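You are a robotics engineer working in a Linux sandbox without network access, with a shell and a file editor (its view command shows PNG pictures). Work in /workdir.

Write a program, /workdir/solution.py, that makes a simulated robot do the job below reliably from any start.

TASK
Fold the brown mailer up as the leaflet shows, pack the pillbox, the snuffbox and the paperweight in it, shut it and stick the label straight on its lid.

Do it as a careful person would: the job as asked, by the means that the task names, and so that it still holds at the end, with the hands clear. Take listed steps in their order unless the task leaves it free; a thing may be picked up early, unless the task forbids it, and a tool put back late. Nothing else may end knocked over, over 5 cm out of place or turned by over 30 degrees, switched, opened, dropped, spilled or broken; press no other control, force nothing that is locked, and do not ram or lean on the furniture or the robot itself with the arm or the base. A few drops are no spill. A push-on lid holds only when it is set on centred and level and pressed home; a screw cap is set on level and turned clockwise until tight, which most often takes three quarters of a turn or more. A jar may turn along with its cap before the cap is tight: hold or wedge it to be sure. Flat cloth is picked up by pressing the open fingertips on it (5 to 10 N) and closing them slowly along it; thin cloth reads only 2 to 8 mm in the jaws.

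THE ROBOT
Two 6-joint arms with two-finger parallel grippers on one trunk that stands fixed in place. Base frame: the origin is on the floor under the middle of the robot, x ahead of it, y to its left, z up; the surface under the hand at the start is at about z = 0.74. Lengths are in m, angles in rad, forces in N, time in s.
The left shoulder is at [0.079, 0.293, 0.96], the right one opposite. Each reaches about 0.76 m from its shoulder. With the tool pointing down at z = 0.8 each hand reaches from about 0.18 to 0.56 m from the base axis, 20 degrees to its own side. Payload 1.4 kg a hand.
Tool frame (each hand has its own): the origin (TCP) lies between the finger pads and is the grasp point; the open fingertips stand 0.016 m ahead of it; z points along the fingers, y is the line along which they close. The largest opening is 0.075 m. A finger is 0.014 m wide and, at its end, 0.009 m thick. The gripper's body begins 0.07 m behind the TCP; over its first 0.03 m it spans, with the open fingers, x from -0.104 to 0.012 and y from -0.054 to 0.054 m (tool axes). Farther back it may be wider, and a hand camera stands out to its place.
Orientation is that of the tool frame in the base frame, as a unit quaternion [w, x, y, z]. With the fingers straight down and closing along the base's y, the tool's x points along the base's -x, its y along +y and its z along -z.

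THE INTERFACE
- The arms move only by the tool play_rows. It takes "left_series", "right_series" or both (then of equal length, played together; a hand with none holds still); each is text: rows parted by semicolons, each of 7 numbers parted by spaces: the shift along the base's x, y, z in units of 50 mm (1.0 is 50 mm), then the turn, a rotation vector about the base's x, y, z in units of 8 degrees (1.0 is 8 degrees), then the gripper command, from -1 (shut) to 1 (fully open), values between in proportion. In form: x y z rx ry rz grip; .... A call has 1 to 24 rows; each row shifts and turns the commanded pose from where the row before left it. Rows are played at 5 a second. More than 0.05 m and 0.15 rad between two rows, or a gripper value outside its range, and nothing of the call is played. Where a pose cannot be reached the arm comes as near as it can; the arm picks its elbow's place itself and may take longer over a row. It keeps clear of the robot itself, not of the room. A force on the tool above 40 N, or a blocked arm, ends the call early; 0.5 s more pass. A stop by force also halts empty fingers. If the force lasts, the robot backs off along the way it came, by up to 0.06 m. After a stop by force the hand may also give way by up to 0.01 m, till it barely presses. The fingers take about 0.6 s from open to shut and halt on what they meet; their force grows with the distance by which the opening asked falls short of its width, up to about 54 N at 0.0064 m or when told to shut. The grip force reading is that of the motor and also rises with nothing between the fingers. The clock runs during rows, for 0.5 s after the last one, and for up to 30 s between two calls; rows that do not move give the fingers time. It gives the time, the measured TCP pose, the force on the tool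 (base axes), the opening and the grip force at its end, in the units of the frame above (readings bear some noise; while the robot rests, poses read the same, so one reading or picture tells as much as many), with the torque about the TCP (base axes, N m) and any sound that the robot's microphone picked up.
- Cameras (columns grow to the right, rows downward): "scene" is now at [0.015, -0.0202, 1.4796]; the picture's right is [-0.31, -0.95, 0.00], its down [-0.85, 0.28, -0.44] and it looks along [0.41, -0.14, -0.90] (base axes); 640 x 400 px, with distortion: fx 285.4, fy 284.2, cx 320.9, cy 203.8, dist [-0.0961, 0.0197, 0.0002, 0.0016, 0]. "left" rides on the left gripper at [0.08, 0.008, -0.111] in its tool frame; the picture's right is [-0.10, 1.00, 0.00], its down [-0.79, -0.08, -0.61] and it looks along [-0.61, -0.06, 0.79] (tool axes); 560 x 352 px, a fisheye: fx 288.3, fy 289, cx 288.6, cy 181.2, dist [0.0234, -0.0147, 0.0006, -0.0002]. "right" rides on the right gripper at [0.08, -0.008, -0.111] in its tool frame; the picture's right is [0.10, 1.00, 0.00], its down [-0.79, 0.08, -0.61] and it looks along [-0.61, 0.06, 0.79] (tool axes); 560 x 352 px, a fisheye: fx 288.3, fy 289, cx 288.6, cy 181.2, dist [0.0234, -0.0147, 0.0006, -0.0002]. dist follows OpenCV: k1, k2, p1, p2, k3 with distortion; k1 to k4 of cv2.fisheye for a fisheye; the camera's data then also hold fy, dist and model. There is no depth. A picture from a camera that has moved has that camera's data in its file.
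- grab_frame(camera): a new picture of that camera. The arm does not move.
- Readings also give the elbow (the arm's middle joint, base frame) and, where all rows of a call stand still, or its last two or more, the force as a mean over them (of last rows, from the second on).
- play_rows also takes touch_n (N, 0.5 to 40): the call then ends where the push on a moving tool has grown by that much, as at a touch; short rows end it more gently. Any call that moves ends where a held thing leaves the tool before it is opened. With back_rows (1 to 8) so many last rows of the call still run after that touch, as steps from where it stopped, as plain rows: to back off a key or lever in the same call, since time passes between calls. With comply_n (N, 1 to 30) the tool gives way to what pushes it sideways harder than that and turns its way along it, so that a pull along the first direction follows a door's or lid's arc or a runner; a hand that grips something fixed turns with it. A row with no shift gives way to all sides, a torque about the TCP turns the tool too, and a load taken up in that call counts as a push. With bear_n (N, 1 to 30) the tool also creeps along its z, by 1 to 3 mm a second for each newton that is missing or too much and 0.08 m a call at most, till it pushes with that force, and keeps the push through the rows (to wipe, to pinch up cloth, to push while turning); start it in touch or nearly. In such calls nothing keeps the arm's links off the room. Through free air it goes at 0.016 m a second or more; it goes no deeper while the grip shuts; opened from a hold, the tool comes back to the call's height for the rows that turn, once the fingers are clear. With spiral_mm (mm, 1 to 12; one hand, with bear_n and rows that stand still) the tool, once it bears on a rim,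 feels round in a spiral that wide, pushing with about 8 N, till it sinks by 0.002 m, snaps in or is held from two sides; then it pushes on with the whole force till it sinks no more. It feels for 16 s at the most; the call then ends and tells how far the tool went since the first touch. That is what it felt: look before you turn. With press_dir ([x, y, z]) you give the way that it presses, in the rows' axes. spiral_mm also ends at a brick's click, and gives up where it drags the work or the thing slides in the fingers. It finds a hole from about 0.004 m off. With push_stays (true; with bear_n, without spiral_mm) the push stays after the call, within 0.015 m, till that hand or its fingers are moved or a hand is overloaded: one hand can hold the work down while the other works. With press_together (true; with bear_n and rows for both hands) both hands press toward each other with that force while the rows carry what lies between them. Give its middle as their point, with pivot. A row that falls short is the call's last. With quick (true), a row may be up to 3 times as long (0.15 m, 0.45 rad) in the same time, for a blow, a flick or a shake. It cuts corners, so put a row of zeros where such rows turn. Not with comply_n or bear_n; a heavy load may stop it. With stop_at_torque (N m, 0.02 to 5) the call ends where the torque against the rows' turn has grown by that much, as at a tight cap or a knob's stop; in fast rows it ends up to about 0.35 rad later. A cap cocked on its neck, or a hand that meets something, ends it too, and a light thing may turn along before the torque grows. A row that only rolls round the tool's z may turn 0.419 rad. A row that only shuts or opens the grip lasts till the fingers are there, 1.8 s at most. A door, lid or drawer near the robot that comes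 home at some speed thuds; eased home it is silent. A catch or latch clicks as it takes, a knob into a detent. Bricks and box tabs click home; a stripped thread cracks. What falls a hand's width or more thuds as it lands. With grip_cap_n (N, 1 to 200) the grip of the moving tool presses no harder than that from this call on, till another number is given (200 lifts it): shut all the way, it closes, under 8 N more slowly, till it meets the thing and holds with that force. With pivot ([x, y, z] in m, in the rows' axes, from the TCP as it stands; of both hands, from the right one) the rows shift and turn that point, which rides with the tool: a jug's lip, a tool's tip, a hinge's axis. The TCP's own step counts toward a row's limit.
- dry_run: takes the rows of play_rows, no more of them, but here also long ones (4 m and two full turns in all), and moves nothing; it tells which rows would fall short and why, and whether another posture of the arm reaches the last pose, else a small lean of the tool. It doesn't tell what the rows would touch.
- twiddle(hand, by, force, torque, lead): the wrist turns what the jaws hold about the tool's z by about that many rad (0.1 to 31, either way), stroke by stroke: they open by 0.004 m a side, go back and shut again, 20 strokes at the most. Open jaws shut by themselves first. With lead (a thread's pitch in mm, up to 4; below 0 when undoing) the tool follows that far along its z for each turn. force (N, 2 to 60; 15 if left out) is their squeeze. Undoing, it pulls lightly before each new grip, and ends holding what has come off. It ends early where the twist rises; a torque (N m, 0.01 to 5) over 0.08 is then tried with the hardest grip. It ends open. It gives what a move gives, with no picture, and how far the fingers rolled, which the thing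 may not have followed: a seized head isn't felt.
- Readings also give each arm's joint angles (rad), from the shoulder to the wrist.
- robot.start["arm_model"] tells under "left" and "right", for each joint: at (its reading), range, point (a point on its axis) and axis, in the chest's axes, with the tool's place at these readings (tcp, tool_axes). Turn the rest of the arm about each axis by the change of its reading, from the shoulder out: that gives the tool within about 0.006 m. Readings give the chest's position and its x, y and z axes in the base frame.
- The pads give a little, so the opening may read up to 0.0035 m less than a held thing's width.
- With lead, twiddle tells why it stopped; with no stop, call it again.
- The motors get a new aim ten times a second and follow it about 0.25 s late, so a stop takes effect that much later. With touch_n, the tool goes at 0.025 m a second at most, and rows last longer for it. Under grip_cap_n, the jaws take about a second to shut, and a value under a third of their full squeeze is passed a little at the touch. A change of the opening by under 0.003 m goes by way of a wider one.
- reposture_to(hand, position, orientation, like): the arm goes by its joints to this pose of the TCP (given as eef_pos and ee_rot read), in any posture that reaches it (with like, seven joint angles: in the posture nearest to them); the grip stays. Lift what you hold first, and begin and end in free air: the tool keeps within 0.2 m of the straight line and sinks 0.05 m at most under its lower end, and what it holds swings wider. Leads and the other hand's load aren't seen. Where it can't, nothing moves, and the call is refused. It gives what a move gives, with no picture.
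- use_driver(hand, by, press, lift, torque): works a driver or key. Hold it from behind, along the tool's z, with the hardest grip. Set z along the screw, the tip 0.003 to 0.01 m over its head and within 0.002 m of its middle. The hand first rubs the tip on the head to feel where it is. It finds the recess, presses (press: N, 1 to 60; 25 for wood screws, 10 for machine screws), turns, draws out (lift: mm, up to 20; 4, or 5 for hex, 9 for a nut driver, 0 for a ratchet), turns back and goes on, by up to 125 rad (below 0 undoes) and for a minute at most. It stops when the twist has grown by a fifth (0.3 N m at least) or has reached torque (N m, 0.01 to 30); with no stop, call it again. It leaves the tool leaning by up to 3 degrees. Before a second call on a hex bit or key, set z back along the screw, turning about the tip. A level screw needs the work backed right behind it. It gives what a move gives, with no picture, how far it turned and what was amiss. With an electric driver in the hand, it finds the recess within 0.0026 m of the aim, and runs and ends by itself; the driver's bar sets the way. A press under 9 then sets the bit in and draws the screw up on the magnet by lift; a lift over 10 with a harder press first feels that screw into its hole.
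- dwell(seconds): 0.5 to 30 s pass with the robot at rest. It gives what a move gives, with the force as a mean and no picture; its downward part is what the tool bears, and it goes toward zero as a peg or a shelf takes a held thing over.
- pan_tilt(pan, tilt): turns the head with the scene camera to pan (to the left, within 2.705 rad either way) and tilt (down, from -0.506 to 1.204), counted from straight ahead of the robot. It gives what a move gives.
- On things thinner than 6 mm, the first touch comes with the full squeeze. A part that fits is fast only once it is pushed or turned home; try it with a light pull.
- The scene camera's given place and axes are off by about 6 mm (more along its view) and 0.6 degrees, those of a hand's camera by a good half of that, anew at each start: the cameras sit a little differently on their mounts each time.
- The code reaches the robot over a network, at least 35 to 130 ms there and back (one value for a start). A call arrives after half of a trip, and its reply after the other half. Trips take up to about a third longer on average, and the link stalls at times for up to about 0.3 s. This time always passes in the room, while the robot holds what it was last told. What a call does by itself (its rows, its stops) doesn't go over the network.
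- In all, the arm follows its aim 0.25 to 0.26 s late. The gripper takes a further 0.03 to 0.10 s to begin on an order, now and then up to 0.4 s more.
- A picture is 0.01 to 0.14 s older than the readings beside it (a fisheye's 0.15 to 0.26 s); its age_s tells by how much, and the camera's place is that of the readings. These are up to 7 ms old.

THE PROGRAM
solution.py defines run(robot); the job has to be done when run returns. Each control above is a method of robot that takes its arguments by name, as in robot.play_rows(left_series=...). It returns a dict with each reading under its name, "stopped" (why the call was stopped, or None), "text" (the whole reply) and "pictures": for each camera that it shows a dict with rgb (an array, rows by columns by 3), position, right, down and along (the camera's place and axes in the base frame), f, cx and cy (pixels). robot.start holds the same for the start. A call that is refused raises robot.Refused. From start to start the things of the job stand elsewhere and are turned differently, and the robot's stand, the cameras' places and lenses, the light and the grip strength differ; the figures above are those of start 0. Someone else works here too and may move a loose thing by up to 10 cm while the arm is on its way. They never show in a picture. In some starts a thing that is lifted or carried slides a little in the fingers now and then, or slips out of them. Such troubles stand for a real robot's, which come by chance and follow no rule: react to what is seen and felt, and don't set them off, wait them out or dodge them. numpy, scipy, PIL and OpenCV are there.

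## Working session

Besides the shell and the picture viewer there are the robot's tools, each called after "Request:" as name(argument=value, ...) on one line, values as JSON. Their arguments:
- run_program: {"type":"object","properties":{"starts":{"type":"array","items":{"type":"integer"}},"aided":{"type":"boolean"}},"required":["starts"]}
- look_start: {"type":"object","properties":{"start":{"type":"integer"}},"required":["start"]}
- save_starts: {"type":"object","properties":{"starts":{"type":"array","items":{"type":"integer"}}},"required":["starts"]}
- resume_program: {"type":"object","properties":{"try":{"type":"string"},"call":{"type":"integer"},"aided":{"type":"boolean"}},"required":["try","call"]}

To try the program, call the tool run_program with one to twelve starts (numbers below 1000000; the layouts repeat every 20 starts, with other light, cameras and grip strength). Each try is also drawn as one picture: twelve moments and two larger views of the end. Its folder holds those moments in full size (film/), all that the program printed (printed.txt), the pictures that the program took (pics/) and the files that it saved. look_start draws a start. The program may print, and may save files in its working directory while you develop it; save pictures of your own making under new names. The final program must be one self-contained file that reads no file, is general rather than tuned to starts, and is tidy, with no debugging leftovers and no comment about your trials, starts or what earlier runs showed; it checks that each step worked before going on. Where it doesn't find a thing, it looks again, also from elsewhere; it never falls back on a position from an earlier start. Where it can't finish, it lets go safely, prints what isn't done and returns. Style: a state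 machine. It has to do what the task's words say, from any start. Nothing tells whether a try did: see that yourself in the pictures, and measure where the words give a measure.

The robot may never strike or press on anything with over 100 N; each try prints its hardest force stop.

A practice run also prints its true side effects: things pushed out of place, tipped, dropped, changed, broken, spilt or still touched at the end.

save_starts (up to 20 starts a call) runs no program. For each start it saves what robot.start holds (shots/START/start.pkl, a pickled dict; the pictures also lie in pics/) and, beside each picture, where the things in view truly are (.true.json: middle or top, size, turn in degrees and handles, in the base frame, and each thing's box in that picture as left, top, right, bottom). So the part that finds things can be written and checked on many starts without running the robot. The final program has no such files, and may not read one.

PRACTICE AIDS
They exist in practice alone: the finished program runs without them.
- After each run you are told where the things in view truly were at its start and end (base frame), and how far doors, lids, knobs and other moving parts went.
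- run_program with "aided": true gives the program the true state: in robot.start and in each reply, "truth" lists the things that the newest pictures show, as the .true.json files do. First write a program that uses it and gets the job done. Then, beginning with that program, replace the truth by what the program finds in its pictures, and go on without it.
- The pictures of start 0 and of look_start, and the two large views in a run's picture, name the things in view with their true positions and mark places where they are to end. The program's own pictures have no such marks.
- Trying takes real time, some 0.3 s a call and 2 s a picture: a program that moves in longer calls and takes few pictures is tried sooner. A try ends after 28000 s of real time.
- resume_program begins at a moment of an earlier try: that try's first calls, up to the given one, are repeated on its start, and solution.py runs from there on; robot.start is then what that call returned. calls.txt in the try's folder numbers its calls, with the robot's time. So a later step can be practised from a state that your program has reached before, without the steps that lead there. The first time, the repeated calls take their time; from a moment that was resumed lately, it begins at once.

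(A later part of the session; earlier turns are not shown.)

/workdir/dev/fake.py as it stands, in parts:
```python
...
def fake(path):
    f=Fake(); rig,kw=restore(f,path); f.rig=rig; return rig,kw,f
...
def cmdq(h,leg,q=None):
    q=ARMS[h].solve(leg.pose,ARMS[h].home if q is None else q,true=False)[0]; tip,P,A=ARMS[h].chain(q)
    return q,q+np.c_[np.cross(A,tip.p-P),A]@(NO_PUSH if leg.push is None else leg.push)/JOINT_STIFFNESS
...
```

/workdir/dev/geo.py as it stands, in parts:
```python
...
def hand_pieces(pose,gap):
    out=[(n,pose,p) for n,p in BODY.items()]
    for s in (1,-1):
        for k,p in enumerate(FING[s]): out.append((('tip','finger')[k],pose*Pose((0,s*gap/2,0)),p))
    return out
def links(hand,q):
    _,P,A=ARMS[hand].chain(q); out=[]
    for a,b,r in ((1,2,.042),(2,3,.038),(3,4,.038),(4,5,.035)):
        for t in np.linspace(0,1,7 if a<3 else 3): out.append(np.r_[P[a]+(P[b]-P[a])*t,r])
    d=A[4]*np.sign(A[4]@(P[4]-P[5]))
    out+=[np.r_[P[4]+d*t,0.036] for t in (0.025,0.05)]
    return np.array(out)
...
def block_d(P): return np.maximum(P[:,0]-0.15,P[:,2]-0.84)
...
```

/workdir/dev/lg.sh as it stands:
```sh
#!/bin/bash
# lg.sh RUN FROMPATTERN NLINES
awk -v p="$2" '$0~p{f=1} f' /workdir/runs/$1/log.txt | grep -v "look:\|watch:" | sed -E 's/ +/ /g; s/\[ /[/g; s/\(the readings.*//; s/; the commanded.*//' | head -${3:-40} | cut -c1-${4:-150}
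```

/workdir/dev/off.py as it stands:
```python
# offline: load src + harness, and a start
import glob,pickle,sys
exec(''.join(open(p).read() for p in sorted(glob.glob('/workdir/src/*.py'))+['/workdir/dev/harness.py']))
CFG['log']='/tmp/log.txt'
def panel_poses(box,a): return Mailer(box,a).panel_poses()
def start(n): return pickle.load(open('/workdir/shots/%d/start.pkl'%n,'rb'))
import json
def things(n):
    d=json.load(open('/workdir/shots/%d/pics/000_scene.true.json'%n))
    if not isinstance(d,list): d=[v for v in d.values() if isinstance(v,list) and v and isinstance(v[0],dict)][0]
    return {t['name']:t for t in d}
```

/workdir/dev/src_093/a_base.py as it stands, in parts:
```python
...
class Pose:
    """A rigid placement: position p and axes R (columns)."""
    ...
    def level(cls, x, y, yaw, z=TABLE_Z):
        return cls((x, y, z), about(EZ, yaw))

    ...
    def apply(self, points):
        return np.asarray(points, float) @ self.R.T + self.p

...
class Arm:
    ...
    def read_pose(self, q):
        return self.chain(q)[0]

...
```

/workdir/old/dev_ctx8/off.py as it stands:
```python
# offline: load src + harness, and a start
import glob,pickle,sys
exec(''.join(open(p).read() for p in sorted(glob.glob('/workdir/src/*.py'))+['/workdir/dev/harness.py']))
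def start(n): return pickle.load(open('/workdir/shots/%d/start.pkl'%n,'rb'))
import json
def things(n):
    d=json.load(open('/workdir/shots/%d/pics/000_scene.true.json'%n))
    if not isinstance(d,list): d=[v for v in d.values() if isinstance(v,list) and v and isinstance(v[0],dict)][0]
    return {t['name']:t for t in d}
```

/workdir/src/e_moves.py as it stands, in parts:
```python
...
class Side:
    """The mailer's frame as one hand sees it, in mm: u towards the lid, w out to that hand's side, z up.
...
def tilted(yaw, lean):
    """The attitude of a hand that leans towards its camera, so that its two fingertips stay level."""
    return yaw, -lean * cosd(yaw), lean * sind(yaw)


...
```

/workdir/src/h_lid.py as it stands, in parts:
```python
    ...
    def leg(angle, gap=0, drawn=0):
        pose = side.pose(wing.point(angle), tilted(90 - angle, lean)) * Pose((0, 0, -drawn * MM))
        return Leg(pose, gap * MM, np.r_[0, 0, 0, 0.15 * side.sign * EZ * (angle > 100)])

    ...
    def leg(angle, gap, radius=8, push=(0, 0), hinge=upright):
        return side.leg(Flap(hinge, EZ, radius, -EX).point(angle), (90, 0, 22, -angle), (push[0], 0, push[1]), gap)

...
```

```bash
cd /workdir; dev/lg.sh 094_start120 "== centre_blank" 90 170 | tail -80; cat src/f_walls.py
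```

```text
 127 lift_edge:21 r[221 104 43] d[1 0 -1] g0 l[-4 2 -1] d[12 -2 4] g0 | B=6 lid=-2 | (292.0 -2.0 0.9)
 128 lift_edge:7 r[201 105 2] d[0 -1 -1] g0 l[-3 2 -1] d[11 -2 4] g0 | B=6 lid=-2 | (291.9 -2.0 0.7)
 129 lift_edge:17 r[97 104 121] d[1 0 -2] g0 l[-4 3 -1] d[12 -3 4] g0 | B=64 lid=12 Rw=11 | (291.9 -2.1 0.6)
 130 lift_edge:21 r[207 104 61] d[0 1 -1] g0 l[-4 2 -1] d[12 -2 4] g0 | B=27 Rw=1 | (291.8 -2.0 0.7)
 131 lift_back:10 r[189 171 128] d[1 -1 2] g0 | B=27 Rw=1 | (291.8 -2.0 0.7)
 132 lift_back:11 l[8 31 61] d[1 -1 2] g0 | B=27 Rw=1 | (292.0 -2.0 0.7)
 133 fly:3 l[-25 157 220] d[0 1 0] g74 r[-27 161 220] d[1 0 0] g74 | B=27 Rw=1 | (291.9 -2.0 0.7)
 SEEN q191 2.1s B=24 (298.5 -2.6 1.0) err(7 -1 0.3) 
== lift_back_wall from call 122 t=217 real=476: B=27 Rw=1 | (291.9 -2.0 0.7)
 [call 138] None ["left hand out of reach, approached as far as the arm can: row 23 (row 23: the arm would meet the robot's body; short by 0.008 m and 0.035 rad)"]
 139 hold_down:6 STOP l[-12 169 4] d[-5 3 -4] g59 | B=27 Rw=1 | (292.2 -3.0 0.7)
 140 press_over:15 r[211 85 36] d[2 0 1] g0 | B=27 Rw=1 | (292.0 -2.9 0.6)
 MOVED brown mailer 81 mm [0.217, 0.028, 0.742] -115.0 0 call 141
 142 press_over:16 r[4 95 6] d[3 -29 17] g0 | B=11 lid=76 LFe=1 Rw=24 | (219.2 28.7 -24.5)
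 144 press_over:19 r[107 110 157] d[0 -1 2] g0 | B=10 lid=43 tuck=-2 LFe=1 Rw=12 | (220.0 28.2 -24.3)
 145 press_back:4 l[-20 203 82] d[4 0 -2] g59 | B=10 lid=43 tuck=-2 LFe=1 Rw=12 | (220.0 27.2 -24.3)
 146 fly:3 l[-25 159 219] d[1 1 1] g74 r[-25 161 220] d[1 0 0] g75 | B=10 lid=43 tuck=-2 LFe=1 Rw=12 | (220.1 27.1 -24.2)
 SEEN q148 4.2s B=23 lid=45 Rw=11 (224.7 27.0 -24.2) err(5 -0 -0.0) 
 151 fly:3 l[3 197 219] d[0 0 1] g74 r[-47 118 222] d[-1 0 -2] g75 | B=10 lid=43 tuck=-2 LFe=1 Rw=12 | (219.9 27.3 -24.3)
 SEEN q149 2.4s B=22 lid=46 Rw=12 (225.3 26.6 -24.0) err(5 -1 0.3) 
== raise_back_wall from call 137 t=262 real=569: B=10 lid=43 tuck=-2 LFe=1 Rw=12 | (219.9 27.3 -24.3)
 157 hold_down:6 l[-11 173 0] d[1 -1 3] g59 | B=26 lid=43 tuck=-1 LFe=1 Rw=12 | (219.9 27.3 -24.3)
 158 press_over:15 r[214 85 33] d[0 0 1] g0 | B=26 lid=43 tuck=-1 LFe=1 Rw=12 | (220.1 27.1 -24.2)
LET GO ^^^^^^^^^^^^^^^^^^^^^^^^^^^^^^^^^^^^^^^^^^^^^^^^^^^^^^^^^^^^^^^^^^^^^^^^^^^^^^^^^^^^^^^^^^^
 File "solution.py", line 1080, in stroke
 rows = {hand: rig.line(hand, legs, speed, spin)}
 ~~~~~~~~^^^^^^^^^^^^^^^^^^^^^^^^^
 File "solution.py", line 437, in line
 raise OutOfReach(f'the {hand} hand cannot reach {goal.p.round(3)}')
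<run_path>.OutOfReach: the right hand cannot reach [0.3 -0.1 0.8]

 159 let_go:4 l[-10 171 4] d[0 1 -1] g59 | B=26 lid=43 tuck=-1 LFe=1 Rw=12 | (219.9 26.8 -24.1)
 160 let_go:8 l[-8 170 5] d[-2 2 -2] g71 | B=26 lid=42 tuck=-1 LFe=1 Rw=12 | (219.1 27.1 -23.7)
 161 let_go:9 l[-10 198 33] d[1 0 0] g71 | B=26 lid=42 tuck=-1 LFe=1 Rw=12 | (219.0 27.1 -23.6)
 162 let_go:4 r[214 85 33] d[0 0 1] g0 | B=26 lid=42 tuck=-1 LFe=1 Rw=12 | (219.0 27.1 -23.6)
 163 let_go:8 r[217 83 34] d[-2 2 0] g12 | B=26 lid=42 tuck=-1 LFe=1 Rw=12 | (219.0 27.1 -23.6)
 164 let_go:9 r[214 105 67] d[1 1 1] g12 | B=26 lid=42 tuck=-1 LFe=1 Rw=12 | (219.0 27.1 -23.6)
 165 fly:3 l[-140 347 230] d[1 0 0] g71 r[186 385 231] d[1 -1 -1] g12 | B=26 lid=42 tuck=-1 LFe=1 Rw=12 | (218.9 27.2 -23.7)
 166 fly:3 l[-1 183 220] d[-1 0 0] g74 r[87 126 218] d[-1 -1 2] g74 | B=26 lid=42 tuck=-1 LFe=1 Rw=12 | (218.8 27.2 -23.7)
 SEEN q146 0.6s B=22 lid=46 Rw=12 (224.1 25.8 -23.4) err(5 -1 0.3) 
== raise_back_wall from call 155 t=292 real=615: B=26 lid=42 tuck=-1 LFe=1 Rw=12 | (218.8 27.2 -23.7)
 172 hold_down:6 l[-12 173 0] d[2 -1 3] g59 | B=25 lid=42 tuck=-1 LFe=1 Rw=12 | (219.0 27.2 -23.6)
 173 press_over:15 r[215 86 34] d[0 -1 0] g0 | B=25 lid=42 tuck=-1 LFe=1 Rw=12 | (219.0 27.1 -23.6)
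LET GO ^^^^^^^^^^^^^^^^^^^^^^^^^^^^^^^^^^^^^^^^^^^^^^^^^^^^^^^^^^^^^^^^^^^^^^^^^^^^^^^^^^^^^^^^^^^
 File "solution.py", line 1080, in stroke
 rows = {hand: rig.line(hand, legs, speed, spin)}
 ~~~~~~~~^^^^^^^^^^^^^^^^^^^^^^^^^
 File "solution.py", line 437, in line
 raise OutOfReach(f'the {hand} hand cannot reach {goal.p.round(3)}')
<run_path>.OutOfReach: the right hand cannot reach [0.3 -0.1 0.8]

 174 let_go:4 l[-10 172 4] d[0 0 -1] g59 | B=25 lid=42 tuck=-1 LFe=1 Rw=12 | (219.0 27.1 -23.6)
 175 let_go:8 l[-8 171 5] d[-2 1 -2] g71 | B=25 lid=42 tuck=-1 LFe=1 Rw=12 | (217.9 26.9 -23.0)
 176 let_go:9 l[-9 199 32] d[0 0 1] g71 | B=25 lid=42 tuck=-1 LFe=1 Rw=12 | (218.0 27.1 -22.9)
 177 let_go:4 r[215 85 33] d[-1 0 0] g0 | B=25 lid=42 tuck=-1 LFe=1 Rw=12 | (218.0 27.1 -22.9)
 178 let_go:8 r[216 85 33] d[-2 0 0] g12 | B=25 lid=42 tuck=-1 LFe=1 Rw=12 | (218.0 27.1 -22.9)
 179 let_go:9 r[213 107 65] d[2 -2 3] g12 | B=25 lid=42 tuck=-1 LFe=1 Rw=12 | (218.0 27.1 -22.9)
 180 fly:3 l[-135 349 230] d[1 0 0] g71 r[183 386 229] d[1 -1 1] g12 | B=25 lid=42 tuck=-1 LFe=1 Rw=12 | (218.0 27.1 -22.9)
 181 fly:3 l[2 183 217] d[-1 1 3] g74 r[85 125 220] d[2 0 0] g74 | B=25 lid=42 tuck=-1 LFe=1 Rw=12 | (218.0 27.1 -22.9)
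 SEEN q146 0.6s B=22 lid=46 Rw=12 (222.9 26.0 -22.7) err(5 -1 0.2) 
== raise_back_wall from call 170 t=319 real=657: B=25 lid=42 tuck=-1 LFe=1 Rw=12 | (218.0 27.1 -22.9)
 187 hold_down:6 l[-12 173 1] d[2 -1 2] g59 | B=25 lid=42 tuck=-1 LFe=1 Rw=12 | (217.8 27.1 -23.0)
 188 press_over:15 r[214 85 32] d[1 0 1] g0 | B=25 lid=42 tuck=-1 LFe=1 Rw=12 | (218.0 27.1 -22.9)
LET GO ^^^^^^^^^^^^^^^^^^^^^^^^^^^^^^^^^^^^^^^^^^^^^^^^^^^^^^^^^^^^^^^^^^^^^^^^^^^^^^^^^^^^^^^^^^^
 File "solution.py", line 1080, in stroke
 rows = {hand: rig.line(hand, legs, speed, spin)}
 ~~~~~~~~^^^^^^^^^^^^^^^^^^^^^^^^^
 File "solution.py", line 437, in line
 raise OutOfReach(f'the {hand} hand cannot reach {goal.p.round(3)}')
<run_path>.OutOfReach: the right hand cannot reach [0.3 -0.1 0.8]

 189 let_go:4 l[-10 171 4] d[0 1 -1] g59 | B=25 lid=42 tuck=-1 LFe=1 Rw=12 | (218.0 27.1 -22.9)
 190 let_go:8 l[-9 171 5] d[-1 1 -2] g71 | B=25 lid=42 tuck=-1 LFe=1 Rw=12 | (217.0 27.1 -22.4)
 191 let_go:9 l[-10 199 33] d[1 -1 -1] g71 | B=25 lid=42 tuck=-1 LFe=1 Rw=12 | (217.0 27.1 -22.4)
 192 let_go:4 r[214 85 33] d[0 0 1] g0 | B=25 lid=42 tuck=-1 LFe=1 Rw=12 | (217.0 27.1 -22.4)
 193 let_go:8 r[215 86 32] d[0 -1 1] g12 | B=25 lid=42 tuck=-1 LFe=1 Rw=12 | (217.0 27.1 -22.4)
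 194 let_go:9 r[213 106 65] d[1 -1 3] g12 | B=25 lid=42 tuck=-1 LFe=1 Rw=12 | (217.0 27.1 -22.4)
 195 fly:3 l[-130 350 230] d[1 1 0] g71 r[180 388 232] d[1 -2 -2] g12 | B=25 lid=42 tuck=-1 LFe=1 Rw=12 | (217.0 27.1 -22.4)
 196 fly:3 l[4 182 220] d[0 2 0] g74 r[85 126 221] d[0 0 -1] g75 | B=25 lid=42 tuck=-1 LFe=1 Rw=12 | (217.0 27.2 -22.4)
 SEEN q145 0.6s B=22 lid=45 Rw=12 (221.9 25.8 -22.1) err(5 -1 0.3) 


# ------------------------------------------------- front and back walls

class Flap:
    """A flap in a Side's terms. Unfolded, it runs from the point `hinge` in the direction `out`; it folds towards `up`."""

    def __init__(self, hinge, out, radius, up=EZ, along=EY):
        self.hinge, self.out, self.radius = np.array(hinge, float), np.array(out, float), radius
        self.up, self.along = up, along

    def radial(self, angle):
        return self.out * cosd(angle) + self.up * sind(angle)

    def point(self, angle, radius=None, behind=0.0):
        """A point on the flap, by default on its edge, or a little behind its outer face."""
        return self.hinge + (radius or self.radius) * self.radial(angle) - behind * self.radial(angle + 90)

    def push(self, angle, bend, bite=0.0):
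        """A force from its parts round the hinge and towards it."""
        return bend * self.radial(angle + 90) - bite * self.radial(angle)


def ear_flap(wall, angle):
    """The ear of the front or back wall, with that wall at this angle."""
    way = 1 if wall == 'back' else -1
    wall = Flap((way * WALL_U, EAR_V, CARD / 2), way * EX, 55)
    return Flap(wall.hinge, EY, 48, wall.radial(angle + 90), wall.radial(angle))


def lift_edge(rig, side, flap, att, bite, bend, top, rest=0.0, roll=15, slant=0.0):
    """Push on a flap's cut edge with the side of a fingertip, carry the edge up by friction, and let it back.

    Tells whether the edge stayed on the fingertip.
    """
    att = np.array(att, float)
    foot = flap.point(rest) * (1, 1, 0) + side.reach(att, -flap.out) * flap.out + (side.reach(att, -EZ) - 1) * EZ
    stroke(rig, side.hand, [side.leg(foot + 8 * flap.out + 10 * EZ, att), side.leg(foot + 5 * flap.out, att, -1.5 * EZ),
                            side.leg(foot - 2 * flap.out, att, -3 * flap.out - 1.5 * EZ),
                            side.leg(foot, att, slant * EY - 0.85 * bite * flap.out - 1.5 * EZ)], 0.04)
    offset = side.local(rig.tip(side.hand).p) - flap.point(rest)
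    angles = np.r_[rest + np.array([0, 4, 8, 13]), np.linspace(rest + 20, top, int((top - rest) / 10))]
    legs = []
    for angle in angles:
        share = min((angle - rest) / 16, 1)
        push = flap.push(angle, bend * share, bite) + slant * cosd(angle) * EY
        legs.append(side.leg(flap.point(angle) + offset, att + np.r_[0, flap.out[:2]] * roll * share, push))
    stroke(rig, side.hand, legs)
    held = rig.is_near(side.hand, [rig.row[side.hand]], 0.022)
    back = np.linspace(top, 0.45 * top, 4)
    legs = [side.leg(flap.point(angle) + offset + k * 4 * flap.out, att) for k, angle in enumerate(back)]
    stroke(rig, side.hand, legs + [side.leg(flap.point(back[-1]) + offset + 28 * flap.out, att)], 0.1)
    return held


def lift_back(rig, mailer):
    """Hold the floor down and lift lid and back wall by the edge of a wing, till the wall keeps a bend."""
    left, right = mailer.side('left'), mailer.side('right')
    att = (-45, -12, np.interp(mailer.pose.p[1], (0.02, 0.14), (15, 27)))
    wing, rest = Flap((WALL_U, 104, CARD / 2), EX, 143), mailer['back']
    rows = rig.swing('right', right.pose((150, 200, 120), att), 0)
    rig.play({'right': rows + rig.swing('right', right.pose((212, 104, 60), att), after=rows[-1])})
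    hold_down(rig, left, (8, 0, 3), (90, -8, 35), 22)
    if rest > 5 or any(lift_edge(rig, right, wing, att, bite, 2.5, 36, slant=-1.5) for bite in (6, 7, 8)):
        lift_edge(rig, right, wing, att, 4, 2.5, 74, max(rest, 8), slant=-1.2)
    rig.move('right', [right.pose((190, 170, 130), att)], 0.12)
    rig.play({'left': let_up(rig, 'left', (0, 0.03, 0.06))})


def press_over(rig, side, flap, way, rest, top, hold):
    """Hook a fingertip behind a raised flap, press the flap over to `top`, hold it there and let it back.

    The way gives, at some angles of the flap, the tip's (radius, distance behind the flap) and the hand's attitude.
    """
    def leg(angle, push=True, clear=0.0, wide=0.0):
        radius, behind, w, moment, bite, *att = (np.interp(angle, list(way), part) for part in zip(*way.values()))
        force = moment / (radius * MM) * np.clip((angle - rest) / 35, 0, 1)
        return side.leg(flap.point(angle, radius + wide, behind) + w * flap.along - clear * unit(flap.radial(angle + 90) * (1, 1, 0)), att, flap.push(angle, force, bite * force + 0.7) * push)

    def drawn(pose):
        return pose * Pose((0, 0, -0.06))

    first = leg(rest, False, 14, 6).pose
    rows = rig.swing(side.hand, drawn(first), 0)
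    rig.play({side.hand: rows + rig.line(side.hand, [first], after=rows[-1])})
    stroke(rig, side.hand, [leg(angle) for angle in np.linspace(rest, top, 2 + int((top - rest) / 10))])
    rig.robot.dwell(seconds=hold)
    legs = [leg(angle, False) for angle in np.linspace(top - 10, 100, 4)] + [leg(88, False, 3), leg(78, False, 8)]
    stroke(rig, side.hand, legs + [drawn(legs[-1].pose)], 0.1)


BACK_WAY = {10: (150, 17, 86, 0.33, 0.3, -70, 0, 30, 0),
            36: (137, 37, 84, 0.33, 0.3, -70, 0, 30, 0),
            60: (122, 30, 82, 0.33, 0.3, -70, 0, 30, 0),
            90: (105, 15, 76, 0.33, 0.6, -70, 6, 30, 0),
            108: (78, 9, 70, 0.33, 0.9, -70, 16, 32, 0),
            122: (55, 7, 66, 0.34, 0.9, -70, 16, 28, 0),
            135: (51, 6, 66, 0.38, 0.5, -70, 10, 20, 0),
            155: (49, 5, 66, 0.64, 0.3, -70, 0, 12, 0)}
FRONT_WAY = {44: (47, 15, -78, 0.33, 0.1, 70, 0, 41, -9),
             70: (43, 10, -78, 0.33, 0.1, 70, 0, 41, -12),
             90: (42, 7, -78, 0.33, 0.15, 70, 0, 41, -15),
             132: (44, 6, -78, 0.38, 0.2, 70, 0, 41, -9),
             155: (45, 5, -78, 0.6, 0.2, 70, 0, 41, -6)}


def press_back(rig, mailer):
    """Fold the back wall far over the floor, so that it springs back to upright."""
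    hold_down(rig, mailer.side('left'), (-10, 172, 3), tilted(92, 42), 22, 60)
    press_over(rig, mailer.side('right'), Flap((WALL_U, 0, CARD / 2), EX, 143), BACK_WAY, mailer['back'], 160, 8)
    rig.play({'left': let_up(rig, 'left', (0, 0.03, 0.08))})


def press_front(rig, mailer, more):
    """Fold the front wall far over the floor, so that it springs back to upright."""
    right, att = mailer.side('right'), (70, 0, 41)
    hold_down(rig, mailer.side('left'), (-8, 182, 3), tilted(92, 32), 22, 60)
    rig.play({'right': rig.swing('right', right.pose((-110, 40, 130), att), 0)})
    press_over(rig, right, Flap((-WALL_U, 0, CARD / 2), -EX, 55.2), FRONT_WAY, mailer['front'] - 3, 161 + more, 10)
    rig.play({'left': let_up(rig, 'left', (0, 0.03, 0.08))})
    rig.move('right', [right.pose((-110, 60, 140), att)], 0.12)


def lift_front(rig, mailer):
    """Tip the blank back by its lid, pinch the raised front wall and bend it up against the table."""
    tipper, pincher, back = mailer.side('left'), mailer.side('right'), min(mailer['back'], 82)
    lid, att = Flap((WALL_U, 35, 1.4), EX, 118), (80, -38, 20)
    tips = [tipper.leg(lid.point(back - a, behind=-1.4 - tipper.reach(att, EX)), att) for a in (-10, 0, 8, 16, 23.5)]
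    lean, gap, wall = 42, 50, Flap((-WALL_U, 65, 1.4), -EX, 16)
    jaws, across = (90, 0, 15, -lean), np.array([cosd(lean), 0, sind(lean)]) * gap / 2
    under = wall.point(90 - lean)
    before = under + (-52, 0, 8)
    rows = rig.swing('right', pincher.pose(before + across + (10, 20, 70), jaws), gap * MM)
    rig.play({'right': rows + rig.line('right', [pincher.leg(before + across, jaws)], after=rows[-1])})
    aside = tips[0].pose.shifted(tipper.vector((-15, 130, 20)) * MM)
    rows = rig.swing('left', aside, 0)
    rig.play({'left': rows + rig.line('left', tips[:1], 0.12, after=rows[-1])})
    rig.move('left', tips[1:], 0.04)
    rig.move('right', [pincher.leg(under + across, jaws)], 0.04)

    def leg(angle, bend=1.0):
        return Leg(pincher.pose(wall.point(angle), jaws[:3] + (angle - 90,)), None,
                   pincher.wrench(-3.5 * bend * EZ, wall.hinge + 103 * EX - wall.point(angle)))

    rig.move('left', tips[-2:-1], 0.04)
    rig.move('right', [pincher.leg(under + across / 2, jaws, gap=gap / 2), leg(90 - lean)._replace(gap=0)], 0.02)
    rig.move('left', tips[-3::-1] + [aside], 0.12)
    rig.play({'left': rig.swing('left', PARK['left'])})
    rig.move('right', [leg(a) for a in (52, 60, 70, 80, 92)], 0.04, 25)
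    rig.robot.dwell(seconds=3)
    rig.move('right', [leg(80, 0.5), leg(65, 0), leg(55, 0)], 0.04, 25)
    rig.grip('right', 0.02)
    rig.move('right', [pincher.pose(wall.point(55, 75) + 10 * EZ, jaws[:3] + (-35,))], 0.08)
```

```bash
cd /workdir; grep -n "^13[6-9]\b" runs/094_start120/calls.txt | cut -c1-900; grep -h "out of reach\|blocked" runs/09[0-4]_*/log.txt | sed -E 's/\[call [0-9]+\]//; s/row [0-9]+/row N/g; s/short by.*//' | sort | uniq -c | sort -rn | head -20; for d in runs/09[0-4]_*; do grep -A1 "out of reach" $d/log.txt | grep STOP | sed "s|^|$(basename $d) |" | cut -c1-130; done; grep -n "def restore" -A 14 dev/off.py; grep -n "TRUNK" src/*.py | head
```

```text
136:136 217.2 s grab_frame
137:137 217.3 s grab_frame
138:138 224.8 s play_rows
139:139 225.6 s reposture_to
     14     None ["right hand out of reach, approached as far as the arm can: row N (row N: the arm would meet the robot's body; 
      3     None ["left hand out of reach, approached as far as the arm can: row N (row N: the arm can't take that pose from this posture; 
      2     stopped in row N (right hand): the arm was blocked; the commanded pose is now the measured one ['stopped in row N (right hand): the arm was blocked; the commanded pose is now the measured one']
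      1     None ["right hand out of reach, approached as far as the arm can: row N (row N: the arm can't take that pose from this posture; 
      1     None ["left hand out of reach, approached as far as the arm can: row N (row N: the arm would meet the robot's body; 
091_start90   322 lock_side:15 STOP l[ 9 96 35] d[0 0 0] g16 | F=88 B=88 LFe=89 LBe=89 Lo=90 Lt=79 Li=100 RFe=89 RBe=89 Rw=1 Ro=90
092_start107   137 lift_front:10 STOP r[-96  65  40] d[0 0 0] g49 | B=87 lid=6 tuck=1 LBe=-26 RBe=-26 Rw=1 | (405.9 22.1 -0.7)
092_start93   150 lift_front:10 STOP r[-95  66  43] d[0 0 0] g49 | B=86 lid=6 tuck=1 LBe=-24 RBe=-23 Rw=1 | (406.8 93.8 -0.6)
093_start122   493 lower_lid:15 STOP r[-19  16  79] d[-1  0 -1] g35 | F=89 B=91 lid=58 tuck=131 Lw=88 Rw=88 | (313.0 -111.0 -31.1)
093_start122   497 lower_lid:15 STOP r[-19  15  78] d[-1  0 -1] g35 | F=89 B=91 lid=59 tuck=132 Lw=88 Rw=88 | (313.2 -110.7 -31.1)
093_start122   501 lower_lid:15 STOP r[-19  15  78] d[ 0  0 -1] g35 | F=89 B=91 lid=59 tuck=132 Lw=88 Rw=88 | (313.2 -110.7 -31.1)
093_start122   505 lower_lid:15 STOP r[-18  15  78] d[0 0 0] g35 | F=89 B=91 lid=59 tuck=132 Lw=88 Rw=88 | (313.3 -110.8 -31.2)
093_start123   346 lock_side:15 STOP l[13 93 35] d[0 0 0] g17 | F=87 B=89 LFe=89 LBe=89 Lo=90 Lt=80 Li=100 RFe=89 RBe=89 Rw=1 Ro=9
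093_start123   499 lower_lid:15 STOP r[-17  16  84] d[-1  1 -1] g35 | F=88 B=91 lid=59 tuck=120 Lw=88 Rw=88 | (308.5 -98.0 -26.4)
093_start123   503 lower_lid:15 STOP r[-18  16  81] d[0 0 0] g35 | F=88 B=91 lid=61 tuck=120 Lw=88 Rw=88 | (308.5 -98.0 -26.4)
093_start123   507 lower_lid:15 STOP r[-18  15  80] d[-1  0  0] g35 | F=88 B=91 lid=61 tuck=120 Lw=88 Rw=88 | (308.9 -98.0 -26.5)
093_start123   511 lower_lid:15 STOP r[-17  15  81] d[ 0  0 -1] g35 | F=88 B=91 lid=61 tuck=120 Lw=88 Rw=88 | (309.3 -97.9 -26.6)
093_start128   474 lower_lid:15 STOP r[-20  14  82] d[-1  1 -2] g34 | F=89 B=91 lid=56 tuck=130 Lw=88 Rw=88 | (307.0 -137.3 -36.7)
093_start128   478 lower_lid:15 STOP r[-19  14  81] d[-1  0 -1] g34 | F=89 B=91 lid=57 tuck=130 Lw=88 Rw=88 | (307.2 -137.3 -36.7)
093_start128   482 lower_lid:15 STOP r[-19  14  82] d[0 0 0] g34 | F=89 B=91 lid=57 tuck=130 Lw=88 Rw=88 | (307.7 -137.0 -36.6)
093_start128   486 lower_lid:15 STOP r[-19  14  82] d[-1  0  0] g34 | F=89 B=91 lid=56 tuck=130 Lw=88 Rw=88 | (308.0 -136.9 -36.8)
094_start120   139 hold_down:6 STOP l[-12 169   4] d[-5  3 -4] g59 | B=27 Rw=1 | (292.2 -3.0 0.7)
094_start123   327 lock_side:15 STOP l[10 94 32] d[0 1 0] g16 | F=87 B=88 lid=3 LFe=89 LBe=89 Lo=90 Lt=81 Li=98 RFe=89 RBe=89 Rw=1
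094_start127   300 lock_side:15 STOP r[ 6 89 28] d[0 0 0] g15 | F=89 B=90 tuck=-1 LFe=90 LBe=93 RFe=89 RBe=89 Ro=90 Rt=84 Ri=95 | 
src/a_base.py:127:TRUNK_X, TRUNK_Z = 0.165, 0.855
src/a_base.py:223:        return min(0.12 * joints - 10 * miss, np.maximum(hull[:, 0] - TRUNK_X, hull[:, 2] - TRUNK_Z).min(),grep: runs/090_start60/log.txt: No such file or directory
grep: runs/090_start72/log.txt: No such file or directory
```

```bash
cd /workdir; sed -n 130,262p src/a_base.py; cat src/d_calib.py
```

```text
def finger_hull(gap):
    one = FINGER_HULL + gap / 2 * EY
    return np.vstack([one, one * (1, -1, 1)])


def hand_distances(poses, gap, points):
    """For each tip pose, how near the hand comes to any of the points."""
    boxes = np.concatenate([HAND_BOXES, FINGER_BOXES + gap / 2 * EY])[:, :, None]
    spots = [pose.local(points) for pose in poses]
    spots = [np.c_[spot[:, 0], np.abs(spot[:, 1]), spot[:, 2]] for spot in spots]
    return np.array([np.linalg.norm(np.maximum(boxes[:, 0] - spot, spot - boxes[:, 1]).clip(0), axis=2).min() for spot in spots])


class Arm:
    """One arm's kinematics, as read and as it really is. All poses are those of the fingertips."""

    def __init__(self, hand, start):
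        model, chest = start['arm_model'][hand], np.array(start['chest position'])
        self.hand = hand
        self.home = np.array(model['at'])[JOINTS]
        self.limits = np.array(model['range'])[JOINTS]
        self.points = np.array(model['point'])[JOINTS] + chest
        self.axes = unit(np.array(model['axis'])[JOINTS])
        axes = Rotation.from_matrix(np.array(model['tool_axes']).T).as_matrix()
        self.home_tip = Pose(np.array(model['tcp']) + chest, axes) * TIP
        self.given_mount = self.home_tip.inverse() * picture_pose(start['pictures'][hand])
        self.forget()

    def forget(self):
        self.mount = self.given_mount
        self.errors = np.zeros(len(ERROR_SPREAD))
        self.sightings = []

    def chain(self, q):
        """Tip pose, joint points and joint axes of the ideal arm."""
        R, t = np.eye(3), np.zeros(3)
        points, axes = np.empty((6, 3)), np.empty((6, 3))
        for j in range(6):
            points[j], axes[j] = R @ self.points[j] + t, R @ self.axes[j]
            R = R @ turn(self.axes[j] * (q[j] - self.home[j]))
            t = points[j] - R @ self.points[j]
        return Pose(t, R) * self.home_tip, points, axes

    def read_pose(self, q):
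        return self.chain(q)[0]

    def sag(self, q):
        """How far the joints give under the arm's own weight."""
        tip, points, axes = self.chain(q)
        centres = np.vstack([(points[1:-1] + points[2:]) / 2, tip.apply((-0.04, 0, -0.126))])
        torque = np.zeros(6)
        for j in range(1, 6):
            lever = LINK_MASS[j - 1:] @ (centres[j - 1:] - points[j])
            torque[j] = 9.81 * (axes[j, 1] * lever[0] - axes[j, 0] * lever[1])
        return JOINT_FLEX * torque + JOINT_PLAY * np.tanh(torque / 0.05)

    def true_pose(self, q, errors=None, sag=None):
        e = self.errors if errors is None else errors
        tilt = turn(e[3:6])
        base = Pose(e[:3] + self.points[0] - tilt @ self.points[0], tilt)
        sag = self.sag(q) if sag is None else sag
        return base * self.read_pose(q + e[6:12] + sag) * Pose(e[12:15], turn(e[15:18]))

    def solve(self, goal, q, true=True, margin=0.02):
        """Joint readings that put the tip at the goal, and what is left over (m).

        At a joint's limit, the tip's place goes before its attitude.
        """
        q, low, high = np.array(q, float), self.limits[:, 0] + margin, self.limits[:, 1] - margin
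        if true:
            low[2] = LEAST_ELBOW
        for _ in range(40):
            tip, points, axes = self.chain(q)
            miss = (self.true_pose(q) if true else tip).step_to(goal)
            J, free = np.vstack([np.cross(axes, tip.p - points).T, axes.T]), np.ones(6, bool)
            while True:
                weight = np.repeat([1, 0.15 if free.all() else 0.025], 3)
                A = weight[:, None] * J * free
                step = np.linalg.solve(A.T @ A + 1e-5 * np.eye(6), A.T @ (weight * miss))
                halted = free & ((q <= low) & (step < 0) | (q >= high) & (step > 0))
                if not halted.any():
                    break
                free &= ~halted
            if np.abs(step).max() < 5e-5:
                break
            q = np.clip(q + step * min(1.0, 0.4 / np.abs(step).max()), low, high)
        return q, float(np.linalg.norm(miss * np.repeat([1, 0.012], 3)))

    def room(self, pose):
        """How far (m) the hand is, at this pose, from the joints' limits, the robot's trunk and the table."""
        q, miss = self.solve(pose, self.home)
        hull = self.read_pose(q).apply(HAND_HULL)
        joints = min(np.min(q - self.limits[:, 0]), np.min(self.limits[:, 1] - q), q[2] - LEAST_ELBOW)
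        return min(0.12 * joints - 10 * miss, np.maximum(hull[:, 0] - TRUNK_X, hull[:, 2] - TRUNK_Z).min(),
                   pose.apply(HAND_HULL)[:, 2].min() - TABLE_Z - 0.004)

    def calibrate(self):
        """Fit the arm's errors to all camera poses that were measured so far."""
        sags = [self.sag(q) for q, _, _ in self.sightings]

        def residuals(errors):
            parts = [errors / ERROR_SPREAD]
            for (q, camera, weight), sag in zip(self.sightings, sags):
                parts.append(weight @ camera.step_to(self.true_pose(q, errors, sag) * self.mount))
            return np.concatenate(parts)

        fit = least_squares(residuals, self.errors, x_scale=ERROR_SPREAD, max_nfev=8)
        self.errors = fit.x
        return np.sqrt(np.mean(fit.fun[len(ERROR_SPREAD):].reshape(-1, 6) ** 2, axis=1))


# ----------------------------------------------------------------- cameras

def picture_pose(picture):
    axes = np.array([picture['right'], picture['down'], picture['along']]).T
    return Pose(picture['position'], Rotation.from_matrix(axes).as_matrix())


TABLE_COLOUR = np.float32([62, 92, 92])


class View:
    """A picture with its lens and the pose of its camera. Its colours are balanced by those of the table."""

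    def __init__(self, picture, pose, name):
        self.rgb = np.asarray(picture['rgb'])
        self.height, self.width = self.rgb.shape[:2]
        self.focal = np.array([picture['f'], picture.get('fy', picture['f'])], float)
        self.centre = np.array([picture['cx'], picture['cy']], float) - 0.5
        self.dist = np.array(picture.get('dist', np.zeros(5)), float)
        self.fisheye = picture.get('model') == 'fisheye'
        self.pose, self.name = pose, name
        smooth = gaussian_filter(self.rgb.astype(np.float32), (0.5, 0.5, 0))


# ------------------------------------------------------------- calibration

PARK = {'left': Pose((0.24, 0.40, 0.97), DOWN), 'right': Pose((0.24, -0.40, 0.97), DOWN)}
CALIBRATION_VIEWS = [(0, 0, 0, 0.30), (45, 25, -90, 0.27), (90, 0, 0, 0.29), (70, 30, 180, 0.25),
                     (0, 30, -90, 0.25), (-60, 30, -120, 0.26), (-70, 10, -90, 0.28), (20, 15, 150, 0.27)]


def park(rig):
    rig.fly(PARK)


def let_go(rig):
    """Take the pushes off, set down what is held, and draw both hands back and away."""
    for hand in HANDS:
        try:
            rig.move(hand, [Leg(None, push=NO_PUSH)])
            tip = rig.aimed(hand)
            if rig.row[hand].gap == 0 and rig.opening(hand) > 0.025:
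                rig.move(hand, [tip.shifted((TABLE_Z + 0.006 - tip.p[2]) * EZ)], touch_n=8)
            rig.grip(hand, min(rig.opening(hand) + 0.012, OPENING), grip_cap_n=200)
            rig.move(hand, [rig.aimed(hand) * Pose((0, 0, -0.04))])
        except (OutOfReach, rig.robot.Refused):
            rig.settle(hand)
    park(rig)


def looking_at(hand, target, yaw, lean, towards, distance):
    """The tip pose that has the target in its camera's view; angles are given for the right hand."""
    R = attitude(-SIDE[hand] * yaw, lean, -SIDE[hand] * towards)
    return Pose(target - R @ (np.array([-0.42, 0, 0.907]) * distance + (0.08, 0, -0.127)), R)


def calibrate_hand(rig, hand, blank):
    """Find an arm's errors and its camera's mount by looking at the flat blank from several sides."""
    arm, views = rig.arms[hand], []
    target = blank.apply((0.05, 0.04 * SIDE[hand], 0))
    target[0] = np.clip(target[0], 0.35, 0.42)
    for spec in CALIBRATION_VIEWS:
        pose = looking_at(hand, target, *spec)
        pose.p[0] = max(pose.p[0], 0.28)
        nearby = (pose.shifted(SIDE[hand] * aside * EY) for aside in (0, 0.04, 0.08, 0.12))
        pose = next((pose for pose in nearby if arm.room(pose) > 0), None)
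        if pose is None:
            continue
        rig.play({hand: rig.swing(hand, pose, OPENING)})
        view = rig.look(hand, steady=True)
        views.append(view)
        seen, _ = search_blank(view, blank, 0.045, blank.yaw + np.arange(-8, 9, 2))
        camera, weight = camera_from_blank(view, blank, blank * seen.inverse() * view.pose)
        if camera is not None:
            arm.sightings.append((view.joints, camera, weight))
            arm.calibrate()
    arm.mount = fit_mount(views, arm.given_mount)
    if len(arm.sightings) < 5 or arm.calibrate().max() > 3:
        arm.forget()
```

```bash
cd /workdir; cat > /tmp/h.py <<'EOF'
exec(open('/workdir/dev/fake.py').read())
def parts(h,q,gap):
    pose=ARMS[h].read_pose(q); L=links(h,q); o={}
    for n,T,p in hand_pieces(pose,gap): o[n]=min(o.get(n,999),block_d(T.apply(p.pts)).min()*1000)
    i=(block_d(L[7:,:3])-L[7:,3]).argmin(); o['link%d'%i]=(block_d(L[7:,:3])-L[7:,3]).min()*1000
    return ' '.join('%s %d'%kv for kv in o.items()),(L[7+i,:3]*1000).round()
for x in (0.2985,0.31):
  for pt,att in (((-10,172,3),tilted(92,42)),((-10,172,3),tilted(98,42)),((-10,172,3),tilted(104,42)),((-10,172,3),tilted(92,36)),((-6,172,3),tilted(92,42))):
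    s=Side(Pose.level(x,-0.003,1),'left'); leg=s.leg(pt,att,(0,0,-22),60); q,c=cmdq('left',leg)
    print(x,pt,np.round(att),'rest',parts('left',q,.06),'\n     cmd',parts('left',c,.06),np.degrees(q).round(),np.degrees(c-q).round())
print(np.degrees(ARMS['left'].limits))
EOF
python3 /tmp/h.py; grep -n "hold_down(" src/*.py
```

```text
0.2985 (-10, 172, 3) [92.  1. 42.] rest ('body 81 motor 103 cam 115 stalk 128 tip 97 finger 77 link12 101', array([287., 234., 882.])) 
     cmd ('body 50 motor 78 cam 78 stalk 96 tip 58 finger 45 link12 79', array([264., 242., 862.])) [ 10.  20. 148.   4.  49. -77.] [0. 4. 2. 3. 8. 0.]
0.2985 (-10, 172, 3) [98.  6. 42.] rest ('body 79 motor 108 cam 128 stalk 136 tip 97 finger 77 link6 104', array([293., 258., 982.])) 
     cmd ('body 60 motor 88 cam 101 stalk 116 tip 67 finger 56 link12 90', array([275., 241., 862.])) [ 10.  22. 144.  11.  48. -86.] [0. 4. 2. 1. 8. 0.]
0.2985 (-10, 172, 3) [104.  10.  41.] rest ('body 78 motor 113 cam 140 stalk 144 tip 97 finger 78 link12 115', array([300., 233., 882.])) 
     cmd ('body 63 motor 98 cam 122 stalk 129 tip 77 finger 63 link12 101', array([287., 239., 861.])) [ 10.  24. 140.  18.  48. -94.] [ 0.  4.  2. -1.  8.  0.]
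0.2985 (-10, 172, 3) [92.  1. 36.] rest ('body 80 motor 103 cam 115 stalk 128 tip 97 finger 77 link12 101', array([286., 220., 888.])) 
     cmd ('body 47 motor 76 cam 76 stalk 95 tip 54 finger 43 link12 77', array([262., 229., 867.])) [ 15.  18. 147.   5.  55. -73.] [0. 4. 2. 4. 6. 0.]
0.2985 (-6, 172, 3) [92.  1. 42.] rest ('body 85 motor 107 cam 119 stalk 132 tip 101 finger 81 link6 103', array([280., 260., 981.])) 
     cmd ('body 53 motor 82 cam 81 stalk 100 tip 61 finger 49 link12 83', array([268., 243., 861.])) [ 10.  20. 147.   4.  49. -78.] [0. 4. 2. 3. 8. 0.]
0.31 (-10, 172, 3) [92.  1. 42.] rest ('body 92 motor 114 cam 127 stalk 140 tip 108 finger 89 link6 103', array([288., 260., 981.])) 
     cmd ('body 61 motor 89 cam 88 stalk 107 tip 68 finger 56 link12 90', array([275., 242., 860.])) [ 10.  21. 145.   5.  49. -78.] [0. 4. 2. 3. 8. 0.]
0.31 (-10, 172, 3) [98.  6. 42.] rest ('body 90 motor 119 cam 139 stalk 148 tip 109 finger 89 link6 116', array([305., 258., 982.])) 
     cmd ('body 71 motor 99 cam 112 stalk 127 tip 78 finger 67 link12 101', array([287., 241., 860.])) [ 10.  23. 141.  13.  48. -86.] [0. 4. 2. 1. 8. 0.]
0.31 (-10, 172, 3) [104.  10.  41.] rest ('body 89 motor 124 cam 152 stalk 156 tip 109 finger 90 link12 126', array([312., 233., 882.])) 
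     cmd ('body 74 motor 109 cam 133 stalk 140 tip 87 finger 74 link12 112', array([298., 239., 860.])) [ 10.  26. 137.  20.  48. -94.] [ 0.  4.  2. -1.  8.  0.]
0.31 (-10, 172, 3) [92.  1. 36.] rest ('body 92 motor 114 cam 126 stalk 140 tip 108 finger 88 link6 111', array([286., 243., 989.])) 
     cmd ('body 59 motor 87 cam 87 stalk 106 tip 65 finger 54 link12 88', array([274., 229., 866.])) [ 14.  20. 145.   7.  55. -74.] [0. 4. 2. 4. 6. 0.]
0.31 (-6, 172, 3) [92.  1. 42.] rest ('body 96 motor 118 cam 131 stalk 144 tip 112 finger 93 link6 104', array([292., 260., 981.])) 
     cmd ('body 64 motor 93 cam 92 stalk 111 tip 72 finger 60 link12 94', array([279., 242., 860.])) [ 10.  22. 144.   6.  49. -78.] [0. 4. 2. 3. 8. 0.]
[[-148.  173.]
 [ -88.  118.]
 [   2.  175.]
 [ -88.   88.]
 [   2.  178.]
 [-118.  118.]]
src/e_moves.py:44:def hold_down(rig, side, point, att, force=24.0, gap=0, height=70):
src/f_walls.py:63:    hold_down(rig, left, (8, 0, 3), (90, -8, 35), 22)
src/f_walls.py:109:    hold_down(rig, mailer.side('left'), (-10, 172, 3), tilted(92, 42), 22, 60)
src/f_walls.py:117:    hold_down(rig, mailer.side('left'), (-8, 182, 3), tilted(92, 32), 22, 60)
src/g_sides.py:23:    hold_down(rig, mailer.side(OTHER[hand]), (-3, 180, 3), tilted(108, 16), 18, 50)
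src/g_sides.py:42:    hold_down(rig, side, (-1, 39, 3), (96, -15, 29), 16, 0, 90)
src/h_lid.py:180:        hold_down(rig, behind, stop, STOP_ATTITUDE, np.array([-2, 0, -14]))
src/j_label.py:85:    hold_down(rig, left, label_spot(66), att, 8, 0, 50)
```

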